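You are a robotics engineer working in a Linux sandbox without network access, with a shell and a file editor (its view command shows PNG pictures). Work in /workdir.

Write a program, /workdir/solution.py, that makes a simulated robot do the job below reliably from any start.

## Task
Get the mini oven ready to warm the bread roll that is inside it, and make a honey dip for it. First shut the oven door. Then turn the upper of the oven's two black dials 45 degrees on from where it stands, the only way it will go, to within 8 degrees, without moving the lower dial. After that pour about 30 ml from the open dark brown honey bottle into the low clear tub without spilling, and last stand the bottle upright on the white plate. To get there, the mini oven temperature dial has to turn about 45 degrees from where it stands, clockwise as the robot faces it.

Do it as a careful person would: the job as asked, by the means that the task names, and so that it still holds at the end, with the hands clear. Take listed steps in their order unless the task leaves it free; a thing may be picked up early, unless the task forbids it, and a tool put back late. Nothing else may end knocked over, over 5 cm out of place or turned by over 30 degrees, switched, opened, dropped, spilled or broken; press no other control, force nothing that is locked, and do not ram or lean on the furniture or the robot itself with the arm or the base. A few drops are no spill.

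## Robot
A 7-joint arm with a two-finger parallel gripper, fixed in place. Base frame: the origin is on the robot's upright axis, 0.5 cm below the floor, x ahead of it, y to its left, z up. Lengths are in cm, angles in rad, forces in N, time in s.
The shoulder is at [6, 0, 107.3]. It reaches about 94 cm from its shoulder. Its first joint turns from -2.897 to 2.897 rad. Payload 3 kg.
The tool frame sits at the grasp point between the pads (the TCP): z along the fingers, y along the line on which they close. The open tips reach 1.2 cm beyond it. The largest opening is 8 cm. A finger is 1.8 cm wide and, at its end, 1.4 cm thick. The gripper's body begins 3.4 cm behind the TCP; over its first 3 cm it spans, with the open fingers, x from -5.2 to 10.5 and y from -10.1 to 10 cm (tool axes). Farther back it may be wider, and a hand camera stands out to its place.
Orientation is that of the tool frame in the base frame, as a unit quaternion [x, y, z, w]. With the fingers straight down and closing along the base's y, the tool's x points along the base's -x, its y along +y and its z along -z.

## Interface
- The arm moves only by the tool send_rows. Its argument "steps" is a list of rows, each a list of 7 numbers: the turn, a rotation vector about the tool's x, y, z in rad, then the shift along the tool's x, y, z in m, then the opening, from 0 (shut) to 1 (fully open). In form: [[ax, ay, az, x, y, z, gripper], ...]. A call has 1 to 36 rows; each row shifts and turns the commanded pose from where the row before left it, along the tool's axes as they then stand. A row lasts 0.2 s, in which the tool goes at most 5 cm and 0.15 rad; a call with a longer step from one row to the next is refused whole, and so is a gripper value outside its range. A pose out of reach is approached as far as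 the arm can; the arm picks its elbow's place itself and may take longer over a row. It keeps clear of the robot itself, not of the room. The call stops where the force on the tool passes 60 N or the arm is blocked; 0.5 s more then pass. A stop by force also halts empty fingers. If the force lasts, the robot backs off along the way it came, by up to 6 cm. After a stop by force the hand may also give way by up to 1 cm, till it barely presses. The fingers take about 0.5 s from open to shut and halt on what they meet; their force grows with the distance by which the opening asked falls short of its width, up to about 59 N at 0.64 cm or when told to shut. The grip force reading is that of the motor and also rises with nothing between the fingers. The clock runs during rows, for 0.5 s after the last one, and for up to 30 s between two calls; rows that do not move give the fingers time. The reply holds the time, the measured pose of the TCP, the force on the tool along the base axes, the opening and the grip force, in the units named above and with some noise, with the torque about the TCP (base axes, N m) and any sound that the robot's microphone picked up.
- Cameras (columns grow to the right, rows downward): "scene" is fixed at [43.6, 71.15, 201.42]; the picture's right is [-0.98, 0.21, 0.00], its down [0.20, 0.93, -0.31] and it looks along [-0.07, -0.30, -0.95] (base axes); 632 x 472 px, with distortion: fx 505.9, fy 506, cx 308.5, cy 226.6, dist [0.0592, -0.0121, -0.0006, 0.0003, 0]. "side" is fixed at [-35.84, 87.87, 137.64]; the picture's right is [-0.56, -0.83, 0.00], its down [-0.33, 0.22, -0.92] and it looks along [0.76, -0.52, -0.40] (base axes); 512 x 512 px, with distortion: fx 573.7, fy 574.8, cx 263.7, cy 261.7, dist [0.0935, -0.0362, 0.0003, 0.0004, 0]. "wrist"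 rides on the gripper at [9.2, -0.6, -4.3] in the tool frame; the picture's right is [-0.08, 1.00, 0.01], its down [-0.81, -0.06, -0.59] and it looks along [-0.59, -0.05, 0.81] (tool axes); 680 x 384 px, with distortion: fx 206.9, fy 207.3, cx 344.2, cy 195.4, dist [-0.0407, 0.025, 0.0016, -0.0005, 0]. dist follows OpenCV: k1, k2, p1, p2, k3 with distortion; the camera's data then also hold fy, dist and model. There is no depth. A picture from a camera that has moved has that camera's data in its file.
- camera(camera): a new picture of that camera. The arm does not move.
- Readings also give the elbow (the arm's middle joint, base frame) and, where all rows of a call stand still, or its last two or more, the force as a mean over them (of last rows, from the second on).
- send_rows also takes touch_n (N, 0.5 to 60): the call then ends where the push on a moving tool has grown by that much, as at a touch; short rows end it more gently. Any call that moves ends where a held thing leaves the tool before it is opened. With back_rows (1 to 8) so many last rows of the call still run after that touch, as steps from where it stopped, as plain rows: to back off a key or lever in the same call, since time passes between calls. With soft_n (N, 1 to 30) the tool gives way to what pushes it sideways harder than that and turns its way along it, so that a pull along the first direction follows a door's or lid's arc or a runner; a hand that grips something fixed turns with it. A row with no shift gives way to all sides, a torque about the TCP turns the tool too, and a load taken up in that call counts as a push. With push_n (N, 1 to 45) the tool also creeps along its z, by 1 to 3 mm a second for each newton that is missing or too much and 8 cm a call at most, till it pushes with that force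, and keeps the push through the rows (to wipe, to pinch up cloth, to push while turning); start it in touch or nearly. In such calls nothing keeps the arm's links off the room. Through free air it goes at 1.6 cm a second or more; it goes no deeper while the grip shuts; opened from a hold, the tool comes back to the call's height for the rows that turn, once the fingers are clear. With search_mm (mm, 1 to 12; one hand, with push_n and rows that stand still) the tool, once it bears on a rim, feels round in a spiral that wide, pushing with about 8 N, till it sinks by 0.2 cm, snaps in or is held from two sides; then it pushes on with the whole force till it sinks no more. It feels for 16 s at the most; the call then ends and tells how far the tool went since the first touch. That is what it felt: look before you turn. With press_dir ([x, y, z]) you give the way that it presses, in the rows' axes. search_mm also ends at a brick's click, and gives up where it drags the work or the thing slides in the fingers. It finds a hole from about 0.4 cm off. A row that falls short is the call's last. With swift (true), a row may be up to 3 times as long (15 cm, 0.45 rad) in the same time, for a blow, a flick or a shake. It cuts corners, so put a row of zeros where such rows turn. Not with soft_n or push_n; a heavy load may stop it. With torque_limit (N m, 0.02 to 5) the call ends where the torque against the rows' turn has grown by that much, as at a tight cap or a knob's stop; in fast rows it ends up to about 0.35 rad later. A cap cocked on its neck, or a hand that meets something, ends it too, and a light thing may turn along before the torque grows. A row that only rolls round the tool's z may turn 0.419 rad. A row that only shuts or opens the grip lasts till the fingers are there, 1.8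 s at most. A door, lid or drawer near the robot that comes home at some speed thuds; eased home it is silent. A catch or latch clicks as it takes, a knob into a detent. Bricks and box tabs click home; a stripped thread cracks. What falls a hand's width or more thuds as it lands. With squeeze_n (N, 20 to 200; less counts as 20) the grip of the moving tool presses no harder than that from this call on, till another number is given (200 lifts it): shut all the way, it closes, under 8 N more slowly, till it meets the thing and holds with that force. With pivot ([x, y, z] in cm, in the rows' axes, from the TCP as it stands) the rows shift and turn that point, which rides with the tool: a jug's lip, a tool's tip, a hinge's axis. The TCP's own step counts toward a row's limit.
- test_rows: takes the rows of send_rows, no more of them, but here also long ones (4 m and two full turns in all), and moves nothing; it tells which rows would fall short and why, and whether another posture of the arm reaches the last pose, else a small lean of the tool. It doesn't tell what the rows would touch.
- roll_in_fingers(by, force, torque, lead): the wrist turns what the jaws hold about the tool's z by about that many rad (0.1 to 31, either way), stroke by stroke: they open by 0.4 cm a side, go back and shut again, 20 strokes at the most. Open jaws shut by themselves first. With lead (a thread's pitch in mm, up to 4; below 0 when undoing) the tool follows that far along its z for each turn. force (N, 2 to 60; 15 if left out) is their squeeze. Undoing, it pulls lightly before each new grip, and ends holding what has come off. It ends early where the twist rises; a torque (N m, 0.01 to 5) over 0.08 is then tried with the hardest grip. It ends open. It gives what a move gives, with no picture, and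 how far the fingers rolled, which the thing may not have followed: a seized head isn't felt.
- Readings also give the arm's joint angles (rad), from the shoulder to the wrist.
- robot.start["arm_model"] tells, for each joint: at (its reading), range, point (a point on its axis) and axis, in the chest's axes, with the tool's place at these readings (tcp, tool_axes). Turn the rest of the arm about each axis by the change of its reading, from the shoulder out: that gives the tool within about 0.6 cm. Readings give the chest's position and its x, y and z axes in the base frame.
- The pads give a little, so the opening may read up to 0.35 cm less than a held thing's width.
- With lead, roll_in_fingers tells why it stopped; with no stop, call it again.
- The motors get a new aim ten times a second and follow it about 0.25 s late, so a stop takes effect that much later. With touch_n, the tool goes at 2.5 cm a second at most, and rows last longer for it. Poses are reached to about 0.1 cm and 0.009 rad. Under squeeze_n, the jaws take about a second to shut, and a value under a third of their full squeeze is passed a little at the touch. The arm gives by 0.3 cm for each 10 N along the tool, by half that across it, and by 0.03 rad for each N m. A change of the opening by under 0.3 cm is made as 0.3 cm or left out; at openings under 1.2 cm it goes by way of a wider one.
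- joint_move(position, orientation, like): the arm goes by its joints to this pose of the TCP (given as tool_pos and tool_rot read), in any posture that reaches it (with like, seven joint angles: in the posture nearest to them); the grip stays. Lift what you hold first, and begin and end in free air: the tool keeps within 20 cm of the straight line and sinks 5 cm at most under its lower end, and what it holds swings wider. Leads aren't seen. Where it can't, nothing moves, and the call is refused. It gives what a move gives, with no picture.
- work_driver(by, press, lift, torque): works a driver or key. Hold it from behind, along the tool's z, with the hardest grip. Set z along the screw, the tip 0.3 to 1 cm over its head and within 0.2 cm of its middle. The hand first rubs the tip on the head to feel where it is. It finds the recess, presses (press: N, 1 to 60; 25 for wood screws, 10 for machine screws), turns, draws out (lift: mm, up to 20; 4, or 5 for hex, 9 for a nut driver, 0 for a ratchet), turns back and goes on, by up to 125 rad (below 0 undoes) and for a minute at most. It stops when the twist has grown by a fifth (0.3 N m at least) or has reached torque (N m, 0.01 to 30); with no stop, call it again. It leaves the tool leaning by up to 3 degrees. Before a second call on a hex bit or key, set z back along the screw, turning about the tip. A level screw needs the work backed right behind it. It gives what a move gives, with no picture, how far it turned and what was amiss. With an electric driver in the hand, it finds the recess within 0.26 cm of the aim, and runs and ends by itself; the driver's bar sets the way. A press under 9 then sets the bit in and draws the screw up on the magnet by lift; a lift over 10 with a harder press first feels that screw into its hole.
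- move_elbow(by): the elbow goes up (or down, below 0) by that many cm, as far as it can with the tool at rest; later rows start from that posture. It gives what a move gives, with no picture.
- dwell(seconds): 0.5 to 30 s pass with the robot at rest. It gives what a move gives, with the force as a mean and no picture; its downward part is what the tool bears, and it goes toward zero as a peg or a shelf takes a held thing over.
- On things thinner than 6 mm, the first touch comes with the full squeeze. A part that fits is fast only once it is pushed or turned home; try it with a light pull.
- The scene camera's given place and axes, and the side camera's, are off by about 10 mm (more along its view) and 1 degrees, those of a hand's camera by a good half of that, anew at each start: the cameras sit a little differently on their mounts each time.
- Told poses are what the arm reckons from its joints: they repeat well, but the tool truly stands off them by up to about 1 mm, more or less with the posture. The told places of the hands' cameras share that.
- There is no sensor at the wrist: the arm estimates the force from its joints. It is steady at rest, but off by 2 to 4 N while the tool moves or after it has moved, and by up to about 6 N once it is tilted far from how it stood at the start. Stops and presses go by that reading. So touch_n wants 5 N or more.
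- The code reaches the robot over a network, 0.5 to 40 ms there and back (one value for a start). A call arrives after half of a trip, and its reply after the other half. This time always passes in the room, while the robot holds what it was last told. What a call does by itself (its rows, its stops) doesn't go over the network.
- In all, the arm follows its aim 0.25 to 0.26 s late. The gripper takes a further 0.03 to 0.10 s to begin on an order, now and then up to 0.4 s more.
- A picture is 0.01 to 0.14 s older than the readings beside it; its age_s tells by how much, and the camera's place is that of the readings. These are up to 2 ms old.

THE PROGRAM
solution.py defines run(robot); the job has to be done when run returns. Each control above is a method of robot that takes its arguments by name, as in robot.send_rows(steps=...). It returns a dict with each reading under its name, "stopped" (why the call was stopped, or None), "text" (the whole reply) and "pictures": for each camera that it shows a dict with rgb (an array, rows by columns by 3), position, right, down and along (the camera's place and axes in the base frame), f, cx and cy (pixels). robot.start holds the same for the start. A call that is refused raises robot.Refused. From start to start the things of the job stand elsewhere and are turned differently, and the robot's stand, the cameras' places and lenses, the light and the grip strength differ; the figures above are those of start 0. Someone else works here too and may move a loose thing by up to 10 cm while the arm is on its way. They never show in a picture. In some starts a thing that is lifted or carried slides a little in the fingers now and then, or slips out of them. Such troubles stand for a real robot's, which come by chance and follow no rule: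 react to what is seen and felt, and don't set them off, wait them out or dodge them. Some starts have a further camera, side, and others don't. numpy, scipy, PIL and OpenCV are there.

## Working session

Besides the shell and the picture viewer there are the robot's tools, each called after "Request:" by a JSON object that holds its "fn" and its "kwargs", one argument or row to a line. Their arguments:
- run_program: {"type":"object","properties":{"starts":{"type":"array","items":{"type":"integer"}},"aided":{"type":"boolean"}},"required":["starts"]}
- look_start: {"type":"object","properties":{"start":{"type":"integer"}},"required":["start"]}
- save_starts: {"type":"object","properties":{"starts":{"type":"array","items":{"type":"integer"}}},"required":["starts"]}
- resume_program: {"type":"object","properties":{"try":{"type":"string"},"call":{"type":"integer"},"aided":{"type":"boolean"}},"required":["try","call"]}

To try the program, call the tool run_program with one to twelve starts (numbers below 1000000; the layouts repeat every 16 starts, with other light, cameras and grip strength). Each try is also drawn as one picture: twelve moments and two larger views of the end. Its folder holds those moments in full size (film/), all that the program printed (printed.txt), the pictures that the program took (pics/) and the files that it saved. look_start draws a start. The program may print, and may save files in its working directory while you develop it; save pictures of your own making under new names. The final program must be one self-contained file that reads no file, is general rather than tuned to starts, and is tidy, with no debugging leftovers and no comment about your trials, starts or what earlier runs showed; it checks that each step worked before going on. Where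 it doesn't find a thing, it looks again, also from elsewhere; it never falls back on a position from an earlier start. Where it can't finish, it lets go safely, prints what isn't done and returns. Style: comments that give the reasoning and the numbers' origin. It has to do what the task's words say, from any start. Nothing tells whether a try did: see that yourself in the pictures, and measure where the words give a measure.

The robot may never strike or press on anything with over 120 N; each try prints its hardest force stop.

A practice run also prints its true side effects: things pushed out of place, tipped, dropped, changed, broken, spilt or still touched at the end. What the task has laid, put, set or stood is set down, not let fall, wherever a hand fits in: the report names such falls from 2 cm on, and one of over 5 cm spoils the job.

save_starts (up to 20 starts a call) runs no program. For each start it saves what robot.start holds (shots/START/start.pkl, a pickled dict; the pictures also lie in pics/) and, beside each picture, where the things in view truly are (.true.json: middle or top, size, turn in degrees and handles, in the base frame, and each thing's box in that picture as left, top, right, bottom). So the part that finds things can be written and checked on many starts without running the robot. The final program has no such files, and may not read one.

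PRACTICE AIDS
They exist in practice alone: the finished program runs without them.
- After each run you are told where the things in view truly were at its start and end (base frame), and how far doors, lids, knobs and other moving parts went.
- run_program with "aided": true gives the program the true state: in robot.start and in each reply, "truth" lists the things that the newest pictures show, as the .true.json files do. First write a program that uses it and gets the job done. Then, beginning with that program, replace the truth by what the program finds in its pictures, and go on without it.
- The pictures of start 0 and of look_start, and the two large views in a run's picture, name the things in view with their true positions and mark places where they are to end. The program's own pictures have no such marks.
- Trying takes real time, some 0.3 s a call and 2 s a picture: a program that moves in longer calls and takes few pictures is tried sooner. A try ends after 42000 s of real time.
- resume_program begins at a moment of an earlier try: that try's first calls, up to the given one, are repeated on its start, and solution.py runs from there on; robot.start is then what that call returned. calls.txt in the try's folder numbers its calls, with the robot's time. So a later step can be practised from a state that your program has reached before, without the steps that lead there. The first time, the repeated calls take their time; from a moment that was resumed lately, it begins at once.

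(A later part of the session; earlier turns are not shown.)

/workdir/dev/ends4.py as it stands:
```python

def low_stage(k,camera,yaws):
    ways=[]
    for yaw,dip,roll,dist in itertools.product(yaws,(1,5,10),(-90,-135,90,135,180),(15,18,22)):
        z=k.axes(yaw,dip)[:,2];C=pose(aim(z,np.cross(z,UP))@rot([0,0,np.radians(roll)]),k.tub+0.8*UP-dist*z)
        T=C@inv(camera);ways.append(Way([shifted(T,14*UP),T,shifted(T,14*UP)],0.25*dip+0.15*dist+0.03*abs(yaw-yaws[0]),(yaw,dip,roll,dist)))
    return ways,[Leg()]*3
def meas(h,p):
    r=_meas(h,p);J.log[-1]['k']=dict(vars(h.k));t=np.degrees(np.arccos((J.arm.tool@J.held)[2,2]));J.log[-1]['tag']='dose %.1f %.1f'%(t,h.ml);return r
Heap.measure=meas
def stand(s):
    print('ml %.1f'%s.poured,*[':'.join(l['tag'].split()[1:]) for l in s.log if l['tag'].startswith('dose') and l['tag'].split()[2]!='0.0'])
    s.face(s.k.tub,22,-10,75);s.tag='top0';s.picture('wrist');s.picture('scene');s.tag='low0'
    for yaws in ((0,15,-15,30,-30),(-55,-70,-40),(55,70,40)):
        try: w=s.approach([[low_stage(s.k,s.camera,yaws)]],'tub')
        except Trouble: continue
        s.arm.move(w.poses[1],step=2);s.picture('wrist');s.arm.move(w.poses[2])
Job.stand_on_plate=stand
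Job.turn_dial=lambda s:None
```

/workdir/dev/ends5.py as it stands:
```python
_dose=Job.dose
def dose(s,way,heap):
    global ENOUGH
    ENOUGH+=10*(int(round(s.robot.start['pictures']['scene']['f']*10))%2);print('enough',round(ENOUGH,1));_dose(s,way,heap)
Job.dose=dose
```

Request:
{"fn": "run_program", "kwargs": {
  "starts": [432,433,434,435,436,437,438,440,441,442,444,446],
  "aided": true
}}

```text
start 432: the program ran to its end; ended at 247 s after 141 calls; force stops 0; side effects: none; picture: runs/031_start432/film.png
truly, at the start (base frame, cm): mini oven door middle [15.4, 68.9, 88.3], turned to 88.0 degrees (shut 0.0, open 88.0); mini oven temperature dial middle [39.2, 60.8, 105.3], turned to 0.0 degrees (shut 0.0, open 270.0); honey bottle middle [38.0, 50.1, 94.7], turned 160.0 degrees; portion tub middle [48.6, 38.8, 92.7], turned -37.0 degrees; side plate middle [76.9, 29.1, 90.7], turned 52.0 degrees
truly, at the end (base frame, cm): mini oven door middle [24.1, 77.7, 100.3], turned to -0.0 degrees (shut 0.0, open 88.0); mini oven temperature dial middle [39.2, 60.8, 105.3], turned to 0.0 degrees (shut 0.0, open 270.0); honey bottle middle [17.7, 65.2, 94.7], turned 172.0 degrees; portion tub middle [48.6, 38.8, 92.7], turned -37.0 degrees; side plate middle [76.9, 29.1, 90.7], turned 52.0 degrees; toaster browning dial middle [61.6, 42.6, 93.6], turned to 100.0 degrees (shut 0.0, open 250.0); toaster cancel button middle [57.7, 47.1, 93.6], slid to -0.0 (shut 0.0, open 0.2); toaster lever middle [67.7, 53.1, 102.6], slid to -0.0 (shut 0.0, open 7.8); mini oven timer dial middle [39.2, 60.8, 95.2], turned to -0.0 degrees (shut 0.0, open 270.0); toaster middle [70.1, 55.4, 99.4], turned -45.0 degrees
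truly, parts that move: mini oven door turns from 0 (shut) to 88 (open) degrees: 88 at the start, -0 to 88 on the way, -0 at the end; mini oven temperature dial turns from 0 (shut) to 270 (open) degrees: 0 at the start, 0 to 0 on the way, 0 at the end; mini oven timer dial turns from 0 (shut) to 270 (open) degrees: -0 at the start, -0 to -0 on the way, -0 at the end; toaster browning dial turns from 0 (shut) to 250 (open) degrees: 100 at the start, 100 to 100 on the way, 100 at the end; toaster lever slides from 0 (shut) to 78 (open) mm: -0 at the start, -0 to -0 on the way, -0 at the end; toaster cancel button slides from 0 (shut) to 2 (open) mm: -0 at the start, -0 to -0 on the way, -0 at the end; left base unit door turns from 0 (shut) to 108 (open) degrees: 0 at the start, 0 to 0 on the way, 0 at the end
enough 27.5
ml 30.4 77.3:0.4 78.6:2.6 79.2:7.3 79.8:10.7 80.4:10.8 81.0:19.5 81.4:25.5 81.7:35.0
Done, with about 30 ml of honey in the tub.

start 433: the program ran to its end; ended at 256 s after 145 calls; force stops 0; side effects: none; picture: runs/031_start433/film.png
truly, at the start (base frame, cm): mini oven door middle [23.7, 62.8, 92.3], turned to 88.0 degrees (shut 0.0, open 88.0); mini oven temperature dial middle [45.7, 52.1, 108.9], turned to -0.0 degrees (shut 0.0, open 270.0); honey bottle middle [43.3, 39.2, 98.5], turned 57.0 degrees; portion tub middle [53.3, 28.5, 90.4], turned 34.0 degrees; side plate middle [76.5, 13.7, 88.3], turned 119.0 degrees
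truly, at the end (base frame, cm): mini oven door middle [33.2, 70.3, 104.0], turned to -0.0 degrees (shut 0.0, open 88.0); mini oven temperature dial middle [45.7, 52.1, 108.9], turned to -0.0 degrees (shut 0.0, open 270.0); honey bottle middle [27.8, 61.1, 98.5], turned 85.0 degrees; portion tub middle [53.3, 28.5, 90.4], turned 34.0 degrees; side plate middle [76.5, 13.7, 88.3], turned 119.0 degrees; toaster browning dial middle [66.0, 31.1, 91.3], turned to 100.0 degrees (shut 0.0, open 250.0); toaster cancel button middle [62.4, 36.3, 91.3], slid to -0.0 (shut 0.0, open 0.2); toaster lever middle [73.2, 40.7, 100.3], slid to -0.0 (shut 0.0, open 7.8); mini oven timer dial middle [45.7, 52.1, 99.1], turned to -0.0 degrees (shut 0.0, open 270.0); toaster middle [75.8, 42.8, 97.1], turned -52.0 degrees; kitchen timer dial middle [92.3, 23.7, 92.3], turned to 0.0 degrees (shut 0.0, open 355.0); kitchen timer middle [92.3, 23.7, 89.1], turned -45.0 degrees
truly, parts that move: mini oven door turns from 0 (shut) to 88 (open) degrees: 88 at the start, -0 to 88 on the way, -0 at the end; mini oven temperature dial turns from 0 (shut) to 270 (open) degrees: -0 at the start, -0 to -0 on the way, -0 at the end; mini oven timer dial turns from 0 (shut) to 270 (open) degrees: -0 at the start, -0 to -0 on the way, -0 at the end; toaster browning dial turns from 0 (shut) to 250 (open) degrees: 100 at the start, 100 to 100 on the way, 100 at the end; toaster lever slides from 0 (shut) to 78 (open) mm: -0 at the start, -0 to -0 on the way, -0 at the end; toaster cancel button slides from 0 (shut) to 2 (open) mm: -0 at the start, -0 to -0 on the way, -0 at the end; kitchen timer dial turns from 0 (shut) to 355 (open) degrees: 0 at the start, 0 to 0 on the way, 0 at the end; left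 base unit door turns from 0 (shut) to 108 (open) degrees: 0 at the start, 0 to 0 on the way, 0 at the end
enough 27.5
ml 30.7 80.0:1.4 81.3:3.7 81.6:8.0 82.4:8.1 82.9:20.6 83.3:23.2 83.9:31.3
Done, with about 31 ml of honey in the tub.

start 434: the program ran to its end; ended at 278 s after 154 calls; force stops 0; side effects: none; picture: runs/031_start434/film.png
truly, at the start (base frame, cm): mini oven door middle [7.6, 62.2, 86.0], turned to 88.0 degrees (shut 0.0, open 88.0); mini oven temperature dial middle [31.5, 57.0, 102.6], turned to -0.0 degrees (shut 0.0, open 270.0); honey bottle middle [31.8, 51.4, 92.2], turned -167.0 degrees; portion tub middle [54.5, 36.4, 90.3], turned -119.0 degrees; side plate middle [71.2, 29.8, 88.3], turned -150.0 degrees
truly, at the end (base frame, cm): mini oven door middle [15.1, 71.7, 97.7], turned to -0.0 degrees (shut 0.0, open 88.0); mini oven temperature dial middle [31.5, 57.0, 102.6], turned to -0.0 degrees (shut 0.0, open 270.0); honey bottle middle [11.9, 61.5, 92.2], turned -153.0 degrees; portion tub middle [54.5, 36.4, 90.3], turned -119.0 degrees; side plate middle [71.2, 29.8, 88.3], turned -150.0 degrees; toaster browning dial middle [56.1, 43.0, 91.4], turned to 100.0 degrees (shut 0.0, open 250.0); toaster lever middle [60.2, 52.9, 100.9], slid to -0.0 (shut 0.0, open 8.2); toaster middle [62.0, 55.2, 97.6], turned -38.0 degrees; kitchen timer dial middle [81.6, 47.4, 92.1], turned to 0.0 degrees (shut 0.0, open 355.0); slice of bread middle [87.7, 13.4, 88.6]; side plate middle [87.7, 13.3, 88.3], turned 142.0 degrees; kitchen timer middle [81.6, 47.4, 89.0], turned 10.0 degrees; mini oven timer dial middle [31.5, 57.0, 92.7], turned to -0.0 degrees (shut 0.0, open 270.0)
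truly, parts that move: mini oven door turns from 0 (shut) to 88 (open) degrees: 88 at the start, -0 to 88 on the way, -0 at the end; mini oven temperature dial turns from 0 (shut) to 270 (open) degrees: -0 at the start, -0 to -0 on the way, -0 at the end; mini oven timer dial turns from 0 (shut) to 270 (open) degrees: -0 at the start, -0 to -0 on the way, -0 at the end; toaster browning dial turns from 0 (shut) to 250 (open) degrees: 100 at the start, 100 to 100 on the way, 100 at the end; toaster lever slides from 0 (shut) to 82 (open) mm: -0 at the start, -0 to -0 on the way, -0 at the end; toaster cancel button slides from 0 (shut) to 2 (open) mm: -0 at the start, -0 to -0 on the way, -0 at the end; kitchen timer dial turns from 0 (shut) to 355 (open) degrees: 0 at the start, 0 to 0 on the way, 0 at the end; left base unit door turns from 0 (shut) to 108 (open) degrees: 0 at the start, 0 to 0 on the way, 0 at the end
enough 27.5
ml 29.4 75.7:1.4 76.8:4.0 77.3:9.2 78.0:14.4 78.4:19.1 79.0:24.7 79.6:30.1
Done, with about 29 ml of honey in the tub.

start 435: the program ran to its end; ended at 263 s after 153 calls; force stops 0; side effects: none; picture: runs/031_start435/film.png
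truly, at the start (base frame, cm): mini oven door middle [57.8, 34.2, 86.6], turned to 88.0 degrees (shut 0.0, open 88.0); mini oven temperature dial middle [69.6, 12.8, 103.3], turned to 0.0 degrees (shut 0.0, open 270.0); honey bottle middle [64.8, 4.7, 92.9], turned -140.0 degrees; portion tub middle [62.2, -11.1, 91.0], turned -86.0 degrees; side plate middle [72.3, -33.1, 89.0], turned 81.0 degrees; mini oven timer dial middle [69.6, 12.8, 93.4], turned to -0.0 degrees (shut 0.0, open 270.0)
truly, at the end (base frame, cm): mini oven door middle [69.9, 34.9, 98.4], turned to -0.0 degrees (shut 0.0, open 88.0); mini oven temperature dial middle [69.6, 12.8, 103.3], turned to 0.0 degrees (shut 0.0, open 270.0); honey bottle middle [60.1, 30.6, 92.9], turned -126.0 degrees; portion tub middle [62.2, -11.1, 91.0], turned -86.0 degrees; side plate middle [72.3, -33.1, 89.0], turned 81.0 degrees; toaster browning dial middle [73.8, -15.3, 91.6], turned to 100.0 degrees (shut 0.0, open 250.0); toaster cancel button middle [73.8, -9.1, 91.6], slid to -0.0 (shut 0.0, open 0.2); toaster lever middle [85.1, -11.6, 100.2], slid to -0.0 (shut 0.0, open 7.4); toaster middle [88.4, -11.4, 97.2], turned -87.0 degrees; mini oven timer dial middle [69.6, 12.8, 93.4], turned to -0.0 degrees (shut 0.0, open 270.0); chocolate thins box middle [94.7, -27.4, 98.5], turned 169.0 degrees
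truly, parts that move: mini oven door turns from 0 (shut) to 88 (open) degrees: 88 at the start, -0 to 88 on the way, -0 at the end; mini oven temperature dial turns from 0 (shut) to 270 (open) degrees: 0 at the start, 0 to 0 on the way, 0 at the end; mini oven timer dial turns from 0 (shut) to 270 (open) degrees: -0 at the start, -0 to -0 on the way, -0 at the end; toaster browning dial turns from 0 (shut) to 250 (open) degrees: 100 at the start, 100 to 100 on the way, 100 at the end; toaster lever slides from 0 (shut) to 74 (open) mm: -0 at the start, -0 to -0 on the way, -0 at the end; toaster cancel button slides from 0 (shut) to 2 (open) mm: -0 at the start, -0 to -0 on the way, -0 at the end; left base unit door turns from 0 (shut) to 108 (open) degrees: 0 at the start, 0 to 0 on the way, 0 at the end
enough 37.5
ml 40.0 79.1:0.5 80.4:2.0 81.0:4.0 81.6:10.6 82.2:10.7 82.4:20.0 83.1:29.7 83.5:30.8 84.0:29.6 84.7:29.8
Done, with about 40 ml of honey in the tub.

start 436: the program ran to its end; ended at 255 s after 153 calls; force stops 0; side effects: none; picture: runs/031_start436/film.png
truly, at the start (base frame, cm): mini oven door middle [8.8, 62.2, 92.6], turned to 88.0 degrees (shut 0.0, open 88.0); mini oven temperature dial middle [32.6, 56.4, 109.2], turned to 0.0 degrees (shut 0.0, open 270.0); honey bottle middle [31.6, 44.3, 98.8], turned 92.0 degrees; portion tub middle [47.1, 30.1, 90.0], turned 115.0 degrees; side plate middle [68.7, 25.9, 88.0], turned 137.0 degrees
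truly, at the end (base frame, cm): mini oven door middle [16.6, 71.5, 104.3], turned to -0.0 degrees (shut 0.0, open 88.0); mini oven temperature dial middle [32.6, 56.4, 109.2], turned to 0.0 degrees (shut 0.0, open 270.0); honey bottle middle [12.9, 61.2, 98.8], turned 111.0 degrees; portion tub middle [47.1, 30.1, 90.0], turned 115.0 degrees; side plate middle [68.7, 25.9, 88.0], turned 137.0 degrees; toaster browning dial middle [56.0, 40.6, 90.9], turned to 100.0 degrees (shut 0.0, open 250.0); toaster cancel button middle [51.8, 44.5, 90.9], slid to -0.0 (shut 0.0, open 0.2); toaster lever middle [61.1, 51.2, 100.0], slid to -0.0 (shut 0.0, open 7.8); toaster middle [63.1, 53.7, 96.7], turned -40.0 degrees; kitchen timer dial middle [83.1, 37.6, 92.1], turned to 0.0 degrees (shut 0.0, open 355.0); mini oven timer dial middle [32.6, 56.4, 99.3], turned to -0.0 degrees (shut 0.0, open 270.0); kitchen timer middle [83.1, 37.6, 88.8], turned -46.0 degrees; slice of bread middle [87.5, 11.1, 88.2]; side plate middle [87.5, 11.1, 88.0], turned 140.0 degrees; jar lid middle [83.3, 49.3, 101.7], turned 41.0 degrees
truly, parts that move: mini oven door turns from 0 (shut) to 88 (open) degrees: 88 at the start, -0 to 88 on the way, -0 at the end; mini oven temperature dial turns from 0 (shut) to 270 (open) degrees: 0 at the start, 0 to 0 on the way, 0 at the end; mini oven timer dial turns from 0 (shut) to 270 (open) degrees: -0 at the start, -0 to -0 on the way, -0 at the end; toaster browning dial turns from 0 (shut) to 250 (open) degrees: 100 at the start, 100 to 100 on the way, 100 at the end; toaster lever slides from 0 (shut) to 78 (open) mm: -0 at the start, -0 to -0 on the way, -0 at the end; toaster cancel button slides from 0 (shut) to 2 (open) mm: -0 at the start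, -0 to -0 on the way, -0 at the end; kitchen timer dial turns from 0 (shut) to 355 (open) degrees: 0 at the start, 0 to 0 on the way, 0 at the end; left base unit door turns from 0 (shut) to 108 (open) degrees: 0 at the start, 0 to 0 on the way, 0 at the end
enough 27.5
ml 30.8 82.3:0.1 83.3:1.5 84.1:4.5 84.6:9.7 85.2:14.7 85.5:22.4 86.2:27.3 86.6:31.2
Done, with about 31 ml of honey in the tub.

start 437: the program ran to its end; ended at 255 s after 145 calls; force stops 0; side effects: none; picture: runs/031_start437/film.png
truly, at the start (base frame, cm): mini oven door middle [13.7, 65.5, 85.5], turned to 88.0 degrees (shut 0.0, open 88.0); mini oven temperature dial middle [36.0, 56.9, 101.7], turned to 0.0 degrees (shut 0.0, open 270.0); honey bottle middle [28.5, 49.8, 91.6], turned -27.0 degrees; portion tub middle [47.4, 30.8, 88.7], turned 164.0 degrees; side plate middle [68.4, 22.6, 86.8], turned 134.0 degrees; mini oven timer dial middle [36.0, 56.9, 92.1], turned to -0.0 degrees (shut 0.0, open 270.0); toaster cancel button middle [53.4, 43.7, 89.3], slid to -0.0 (shut 0.0, open 0.2); toaster lever middle [63.0, 48.4, 97.6], slid to -0.0 (shut 0.0, open 7.1); toaster browning dial middle [57.3, 39.0, 89.3], turned to 100.0 degrees (shut 0.0, open 250.0)
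truly, at the end (base frame, cm): mini oven door middle [22.3, 73.6, 96.9], turned to -0.0 degrees (shut 0.0, open 88.0); mini oven temperature dial middle [36.0, 56.9, 101.7], turned to 0.0 degrees (shut 0.0, open 270.0); honey bottle middle [14.4, 61.0, 91.6], turned -41.0 degrees; portion tub middle [47.4, 30.8, 88.7], turned 164.0 degrees; side plate middle [68.4, 22.6, 86.8], turned 134.0 degrees; toaster browning dial middle [57.3, 39.0, 89.3], turned to 100.0 degrees (shut 0.0, open 250.0); toaster cancel button middle [53.4, 43.7, 89.3], slid to -0.0 (shut 0.0, open 0.2); toaster lever middle [63.0, 48.4, 97.6], slid to -0.0 (shut 0.0, open 7.1); toaster middle [65.2, 50.5, 94.7], turned -47.0 degrees; mini oven timer dial middle [36.0, 56.9, 92.1], turned to -0.0 degrees (shut 0.0, open 270.0); slice of bread middle [83.6, 6.3, 87.0]; chocolate thins box middle [83.6, 43.2, 96.0], turned -141.0 degrees; side plate middle [83.5, 6.2, 86.8], turned 133.0 degrees
truly, parts that move: mini oven door turns from 0 (shut) to 88 (open) degrees: 88 at the start, -0 to 88 on the way, -0 at the end; mini oven temperature dial turns from 0 (shut) to 270 (open) degrees: 0 at the start, 0 to 0 on the way, 0 at the end; mini oven timer dial turns from 0 (shut) to 270 (open) degrees: -0 at the start, -0 to -0 on the way, -0 at the end; toaster cancel button slides from 0 (shut) to 2 (open) mm: -0 at the start, -0 to -0 on the way, -0 at the end; toaster lever slides from 0 (shut) to 71 (open) mm: -0 at the start, -0 to -0 on the way, -0 at the end; toaster browning dial turns from 0 (shut) to 250 (open) degrees: 100 at the start, 100 to 100 on the way, 100 at the end; left base unit door turns from 0 (shut) to 108 (open) degrees: 0 at the start, 0 to 0 on the way, 0 at the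 end; kitchen timer dial turns from 0 (shut) to 355 (open) degrees: 0 at the start, 0 to 0 on the way, 0 at the end
enough 37.5
ml 39.6 75.6:0.1 76.8:1.7 78.2:5.0 79.0:11.2 79.2:15.4 79.4:21.4 79.9:28.4 81.0:30.8 81.1:31.1 82.0:31.0
Done, with about 40 ml of honey in the tub.

start 438: the program ran to its end; ended at 256 s after 153 calls; force stops 0; side effects: none; picture: runs/031_start438/film.png
truly, at the start (base frame, cm): mini oven door middle [7.6, 71.2, 82.5], turned to 88.0 degrees (shut 0.0, open 88.0); mini oven temperature dial middle [30.8, 65.6, 98.7], turned to 0.0 degrees (shut 0.0, open 270.0); honey bottle middle [28.0, 61.0, 88.5], turned -88.0 degrees; portion tub middle [46.4, 43.4, 86.7], turned 57.0 degrees; side plate middle [70.0, 42.1, 84.7], turned -150.0 degrees
truly, at the end (base frame, cm): mini oven door middle [15.1, 80.3, 93.9], turned to -0.0 degrees (shut 0.0, open 88.0); mini oven temperature dial middle [30.8, 65.6, 98.7], turned to 0.0 degrees (shut 0.0, open 270.0); honey bottle middle [11.9, 70.4, 88.5], turned -72.0 degrees; portion tub middle [46.4, 43.4, 86.7], turned 57.0 degrees; side plate middle [70.0, 42.1, 84.7], turned -150.0 degrees; toaster browning dial middle [55.2, 50.3, 87.3], turned to 100.0 degrees (shut 0.0, open 250.0); toaster cancel button middle [50.9, 54.3, 87.3], slid to -0.0 (shut 0.0, open 0.2); toaster lever middle [60.0, 60.8, 95.4], slid to -0.0 (shut 0.0, open 7.0); toaster middle [62.0, 63.2, 92.5], turned -39.0 degrees; mini oven timer dial middle [30.8, 65.6, 89.0], turned to -0.0 degrees (shut 0.0, open 270.0)
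truly, parts that move: mini oven door turns from 0 (shut) to 88 (open) degrees: 88 at the start, -0 to 88 on the way, -0 at the end; mini oven temperature dial turns from 0 (shut) to 270 (open) degrees: 0 at the start, 0 to 0 on the way, 0 at the end; mini oven timer dial turns from 0 (shut) to 270 (open) degrees: -0 at the start, -0 to -0 on the way, -0 at the end; toaster browning dial turns from 0 (shut) to 250 (open) degrees: 100 at the start, 100 to 100 on the way, 100 at the end; toaster lever slides from 0 (shut) to 70 (open) mm: -0 at the start, -0 to -0 on the way, -0 at the end; toaster cancel button slides from 0 (shut) to 2 (open) mm: -0 at the start, -0 to -0 on the way, -0 at the end; left base unit door turns from 0 (shut) to 108 (open) degrees: 0 at the start, 0 to 0 on the way, 0 at the end; kitchen timer dial turns from 0 (shut) to 355 (open) degrees: 0 at the start, 0 to 0 on the way, 0 at the end
enough 37.5
ml 37.6 80.6:0.9 81.4:1.6 82.2:3.3 82.9:12.3 83.5:19.9 83.6:28.3 84.6:30.6 84.8:31.6 85.7:31.5
Done, with about 38 ml of honey in the tub.

start 440: the program ran to its end; ended at 278 s after 165 calls; force stops 0; side effects: none; picture: runs/031_start440/film.png
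truly, at the start (base frame, cm): mini oven door middle [10.7, 66.2, 84.3], turned to 88.0 degrees (shut 0.0, open 88.0); mini oven temperature dial middle [33.9, 60.7, 100.5], turned to -0.0 degrees (shut 0.0, open 270.0); honey bottle middle [35.9, 51.2, 90.3], turned 42.0 degrees; portion tub middle [52.5, 40.5, 88.5], turned -16.0 degrees; side plate middle [70.2, 32.2, 86.5], turned 154.0 degrees; toaster browning dial middle [56.8, 45.3, 89.2], turned to 100.0 degrees (shut 0.0, open 250.0); toaster cancel button middle [52.6, 49.3, 89.2], slid to -0.0 (shut 0.0, open 0.2)
truly, at the end (base frame, cm): mini oven door middle [18.1, 75.3, 95.7], turned to -0.0 degrees (shut 0.0, open 88.0); mini oven temperature dial middle [33.9, 60.7, 100.5], turned to -0.0 degrees (shut 0.0, open 270.0); honey bottle middle [14.5, 65.2, 90.3], turned 51.0 degrees; portion tub middle [52.5, 40.5, 88.5], turned -16.0 degrees; side plate middle [70.2, 32.2, 86.5], turned 154.0 degrees; toaster browning dial middle [56.8, 45.3, 89.2], turned to 100.0 degrees (shut 0.0, open 250.0); toaster cancel button middle [52.6, 49.3, 89.2], slid to -0.0 (shut 0.0, open 0.2); toaster lever middle [61.7, 55.9, 97.8], slid to -0.0 (shut 0.0, open 7.4); toaster middle [63.8, 58.4, 94.7], turned -39.0 degrees; mini oven timer dial middle [33.9, 60.7, 90.8], turned to -0.0 degrees (shut 0.0, open 270.0); slice of bread middle [88.0, 17.0, 86.8]; side plate middle [87.9, 16.9, 86.5], turned 141.0 degrees; macadamia pouch middle [83.8, 53.9, 97.3], turned -132.0 degrees; kitchen timer dial middle [90.2, 41.1, 90.6], turned to 0.0 degrees (shut 0.0, open 355.0); kitchen timer middle [90.2, 41.1, 87.4], turned 15.0 degrees
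truly, parts that move: mini oven door turns from 0 (shut) to 88 (open) degrees: 88 at the start, -0 to 88 on the way, -0 at the end; mini oven temperature dial turns from 0 (shut) to 270 (open) degrees: -0 at the start, -0 to -0 on the way, -0 at the end; toaster browning dial turns from 0 (shut) to 250 (open) degrees: 100 at the start, 100 to 100 on the way, 100 at the end; toaster cancel button slides from 0 (shut) to 2 (open) mm: -0 at the start, -0 to -0 on the way, -0 at the end; mini oven timer dial turns from 0 (shut) to 270 (open) degrees: -0 at the start, -0 to -0 on the way, -0 at the end; toaster lever slides from 0 (shut) to 74 (open) mm: -0 at the start, -0 to -0 on the way, -0 at the end; kitchen timer dial turns from 0 (shut) to 355 (open) degrees: 0 at the start, 0 to 0 on the way, 0 at the end; left base unit door turns from 0 (shut) to 108 (open) degrees: 0 at the start, 0 to 0 on the way, 0 at the end
enough 37.5
ml 38.2 75.4:0.2 77.3:1.0 78.1:3.7 79.0:10.6 79.3:14.6 79.8:19.5 80.3:27.1 80.7:30.5 81.6:31.9 82.0:31.9
Done, with about 38 ml of honey in the tub.

start 441: the program ran to its end; ended at 246 s after 141 calls; force stops 0; side effects: none; picture: runs/031_start441/film.png
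truly, at the start (base frame, cm): mini oven door middle [21.4, 66.8, 86.1], turned to 88.0 degrees (shut 0.0, open 88.0); mini oven temperature dial middle [43.5, 56.4, 102.7], turned to -0.0 degrees (shut 0.0, open 270.0); honey bottle middle [39.1, 47.8, 92.3], turned -80.0 degrees; portion tub middle [56.0, 25.2, 90.4], turned -23.0 degrees; side plate middle [73.6, 19.6, 88.4], turned 119.0 degrees
truly, at the end (base frame, cm): mini oven door middle [30.8, 74.4, 97.8], turned to -0.0 degrees (shut 0.0, open 88.0); mini oven temperature dial middle [43.5, 56.4, 102.7], turned to -0.0 degrees (shut 0.0, open 270.0); honey bottle middle [25.3, 65.2, 92.3], turned -59.0 degrees; portion tub middle [56.0, 25.2, 90.4], turned -23.0 degrees; side plate middle [73.6, 19.6, 88.4], turned 119.0 degrees; toaster browning dial middle [65.9, 36.4, 91.4], turned to 100.0 degrees (shut 0.0, open 250.0); toaster cancel button middle [62.1, 41.6, 91.4], slid to -0.0 (shut 0.0, open 0.2); toaster lever middle [72.1, 45.6, 100.9], slid to -0.0 (shut 0.0, open 8.1); toaster middle [74.4, 47.5, 97.5], turned -51.0 degrees; kitchen timer dial middle [91.5, 29.0, 92.0], turned to 0.0 degrees (shut 0.0, open 355.0); slice of bread middle [90.2, 1.1, 88.6]; side plate middle [90.1, 1.0, 88.4], turned 129.0 degrees; kitchen timer middle [91.5, 29.0, 89.1], turned -81.0 degrees; pickle pack middle [99.6, 17.2, 101.9], turned 18.0 degrees; mini oven timer dial middle [43.5, 56.4, 92.8], turned to -0.0 degrees (shut 0.0, open 270.0)
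truly, parts that move: mini oven door turns from 0 (shut) to 88 (open) degrees: 88 at the start, 0 to 88 on the way, -0 at the end; mini oven temperature dial turns from 0 (shut) to 270 (open) degrees: -0 at the start, -0 to -0 on the way, -0 at the end; mini oven timer dial turns from 0 (shut) to 270 (open) degrees: -0 at the start, -0 to -0 on the way, -0 at the end; toaster browning dial turns from 0 (shut) to 250 (open) degrees: 100 at the start, 100 to 100 on the way, 100 at the end; toaster cancel button slides from 0 (shut) to 2 (open) mm: -0 at the start, -0 to -0 on the way, -0 at the end; toaster lever slides from 0 (shut) to 81 (open) mm: -0 at the start, -0 to -0 on the way, -0 at the end; kitchen timer dial turns from 0 (shut) to 355 (open) degrees: 0 at the start, 0 to 0 on the way, 0 at the end; left base unit door turns from 0 (shut) to 108 (open) degrees: 0 at the start, 0 to 0 on the way, 0 at the end
enough 27.5
ml 28.4 77.2:0.3 78.6:2.2 79.2:5.2 80.1:9.5 80.4:13.7 80.8:18.2 81.7:23.2 81.8:27.5
Done, with about 28 ml of honey in the tub.

start 442: the program ran to its end; ended at 239 s after 140 calls; force stops 0; side effects: none; picture: runs/031_start442/film.png
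truly, at the start (base frame, cm): mini oven door middle [18.5, 64.6, 87.1], turned to 88.0 degrees (shut 0.0, open 88.0); mini oven temperature dial middle [40.4, 54.6, 103.5], turned to 0.0 degrees (shut 0.0, open 270.0); honey bottle middle [35.1, 50.8, 93.3], turned 62.0 degrees; portion tub middle [47.1, 34.2, 89.2], turned -30.0 degrees; side plate middle [68.1, 13.4, 87.2], turned 46.0 degrees
truly, at the end (base frame, cm): mini oven door middle [27.6, 72.2, 98.7], turned to -0.0 degrees (shut 0.0, open 88.0); mini oven temperature dial middle [40.4, 54.6, 103.5], turned to 0.0 degrees (shut 0.0, open 270.0); honey bottle middle [22.0, 62.5, 93.3], turned 79.0 degrees; portion tub middle [47.1, 34.2, 89.2], turned -30.0 degrees; side plate middle [68.1, 13.4, 87.2], turned 46.0 degrees; toaster browning dial middle [60.9, 35.6, 89.8], turned to 100.0 degrees (shut 0.0, open 250.0); toaster cancel button middle [57.3, 40.4, 89.8], slid to -0.0 (shut 0.0, open 0.2); toaster lever middle [67.1, 44.6, 98.1], slid to -0.0 (shut 0.0, open 7.2); mini oven timer dial middle [40.4, 54.6, 93.8], turned to -0.0 degrees (shut 0.0, open 270.0); toaster middle [69.4, 46.5, 95.2], turned -50.0 degrees
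truly, parts that move: mini oven door turns from 0 (shut) to 88 (open) degrees: 88 at the start, -0 to 88 on the way, -0 at the end; mini oven temperature dial turns from 0 (shut) to 270 (open) degrees: 0 at the start, 0 to 0 on the way, 0 at the end; mini oven timer dial turns from 0 (shut) to 270 (open) degrees: -0 at the start, -0 to -0 on the way, -0 at the end; toaster cancel button slides from 0 (shut) to 2 (open) mm: -0 at the start, -0 to -0 on the way, -0 at the end; toaster browning dial turns from 0 (shut) to 250 (open) degrees: 100 at the start, 100 to 100 on the way, 100 at the end; toaster lever slides from 0 (shut) to 72 (open) mm: -0 at the start, -0 to -0 on the way, -0 at the end; left base unit door turns from 0 (shut) to 108 (open) degrees: 0 at the start, 0 to 0 on the way, 0 at the end; kitchen timer dial turns from 0 (shut) to 355 (open) degrees: 0 at the start, 0 to 0 on the way, 0 at the end
enough 27.5
ml 27.7 77.4:0.3 78.7:1.5 79.9:3.0 80.3:2.9 81.2:12.9 81.6:18.6 82.2:18.7 82.6:29.1
Done, with about 28 ml of honey in the tub.

start 444: the program ran to its end; ended at 249 s after 147 calls; force stops 0; side effects: none; picture: runs/031_start444/film.png
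truly, at the start (base frame, cm): mini oven door middle [12.9, 63.3, 86.9], turned to 88.0 degrees (shut 0.0, open 88.0); mini oven temperature dial middle [35.5, 53.9, 103.6], turned to 0.0 degrees (shut 0.0, open 270.0); honey bottle middle [41.1, 47.9, 93.2], turned 111.0 degrees; portion tub middle [49.5, 28.8, 89.5], turned -105.0 degrees; side plate middle [65.8, 17.9, 87.4], turned -145.0 degrees
truly, at the end (base frame, cm): mini oven door middle [22.0, 71.4, 98.7], turned to -0.0 degrees (shut 0.0, open 88.0); mini oven temperature dial middle [35.5, 53.9, 103.6], turned to 0.0 degrees (shut 0.0, open 270.0); honey bottle middle [16.9, 62.1, 93.2], turned 89.0 degrees; portion tub middle [49.5, 28.8, 89.5], turned -105.0 degrees; side plate middle [65.8, 17.9, 87.4], turned -145.0 degrees; toaster browning dial middle [56.0, 34.5, 90.1], turned to 100.0 degrees (shut 0.0, open 250.0); toaster cancel button middle [52.3, 39.1, 90.1], slid to -0.0 (shut 0.0, open 0.2); toaster lever middle [62.8, 44.5, 98.5], slid to -0.0 (shut 0.0, open 7.3); toaster middle [65.3, 46.7, 95.5], turned -48.0 degrees; mini oven timer dial middle [35.5, 53.9, 93.7], turned to -0.0 degrees (shut 0.0, open 270.0); kitchen timer dial middle [84.8, 27.1, 91.5], turned to 0.0 degrees (shut 0.0, open 355.0); kitchen timer middle [84.8, 27.1, 88.3], turned -84.0 degrees; slice of bread middle [82.9, 0.9, 87.7]; side plate middle [82.9, 0.8, 87.4], turned 132.0 degrees
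truly, parts that move: mini oven door turns from 0 (shut) to 88 (open) degrees: 88 at the start, -0 to 88 on the way, -0 at the end; mini oven temperature dial turns from 0 (shut) to 270 (open) degrees: 0 at the start, 0 to 0 on the way, 0 at the end; mini oven timer dial turns from 0 (shut) to 270 (open) degrees: -0 at the start, -0 to -0 on the way, -0 at the end; toaster cancel button slides from 0 (shut) to 2 (open) mm: -0 at the start, -0 to -0 on the way, -0 at the end; toaster browning dial turns from 0 (shut) to 250 (open) degrees: 100 at the start, 100 to 100 on the way, 100 at the end; toaster lever slides from 0 (shut) to 73 (open) mm: -0 at the start, -0 to -0 on the way, -0 at the end; kitchen timer dial turns from 0 (shut) to 355 (open) degrees: 0 at the start, 0 to 0 on the way, 0 at the end; left base unit door turns from 0 (shut) to 108 (open) degrees: 0 at the start, 0 to 0 on the way, 0 at the end
enough 37.5
ml 40.6 77.1:0.5 78.4:1.7 79.5:4.9 80.0:9.9 80.2:15.5 80.7:20.7 81.1:28.0 82.0:30.3 82.2:31.7 83.1:31.7
Done, with about 41 ml of honey in the tub.

start 446: the program ran to its end; ended at 280 s after 164 calls; force stops 0; side effects: none; picture: runs/031_start446/film.png
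truly, at the start (base frame, cm): mini oven door middle [16.0, 67.7, 84.9], turned to 88.0 degrees (shut 0.0, open 88.0); mini oven temperature dial middle [38.9, 60.8, 101.2], turned to -0.0 degrees (shut 0.0, open 270.0); honey bottle middle [42.6, 53.5, 91.0], turned 55.0 degrees; portion tub middle [52.2, 39.4, 89.1], turned 33.0 degrees; side plate middle [67.7, 24.6, 87.1], turned 60.0 degrees
truly, at the end (base frame, cm): mini oven door middle [24.0, 76.4, 96.4], turned to -0.0 degrees (shut 0.0, open 88.0); mini oven temperature dial middle [38.9, 60.8, 101.2], turned to -0.0 degrees (shut 0.0, open 270.0); honey bottle middle [20.1, 67.0, 91.0], turned 49.0 degrees; portion tub middle [52.2, 39.4, 89.1], turned 33.0 degrees; side plate middle [67.7, 24.6, 87.1], turned 60.0 degrees; toaster browning dial middle [61.4, 44.2, 90.1], turned to 100.0 degrees (shut 0.0, open 250.0); toaster lever middle [66.5, 54.3, 99.3], slid to -0.0 (shut 0.0, open 7.9); toaster middle [68.6, 56.6, 96.1], turned -43.0 degrees; mini oven timer dial middle [38.9, 60.8, 91.5], turned to -0.0 degrees (shut 0.0, open 270.0); jar lid middle [93.8, 36.8, 100.6], turned 3.0 degrees; slice of bread middle [90.3, 13.7, 87.4]; side plate middle [90.3, 13.6, 87.1], turned 137.0 degrees; hazelnut spread jar middle [93.8, 36.8, 93.8], turned 3.0 degrees
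truly, parts that move: mini oven door turns from 0 (shut) to 88 (open) degrees: 88 at the start, -0 to 88 on the way, -0 at the end; mini oven temperature dial turns from 0 (shut) to 270 (open) degrees: -0 at the start, -0 to -0 on the way, -0 at the end; mini oven timer dial turns from 0 (shut) to 270 (open) degrees: -0 at the start, -0 to -0 on the way, -0 at the end; toaster browning dial turns from 0 (shut) to 250 (open) degrees: 100 at the start, 100 to 100 on the way, 100 at the end; toaster lever slides from 0 (shut) to 79 (open) mm: -0 at the start, -0 to -0 on the way, -0 at the end; toaster cancel button slides from 0 (shut) to 2 (open) mm: -0 at the start, -0 to -0 on the way, -0 at the end; left base unit door turns from 0 (shut) to 108 (open) degrees: 0 at the start, 0 to 0 on the way, 0 at the end
enough 37.5
ml 41.1 75.9:0.7 77.0:2.7 77.7:5.7 78.1:11.6 78.2:16.5 78.9:24.2 79.1:29.6 80.2:31.1 80.8:31.9 81.0:32.0
Done, with about 41 ml of honey in the tub.
```

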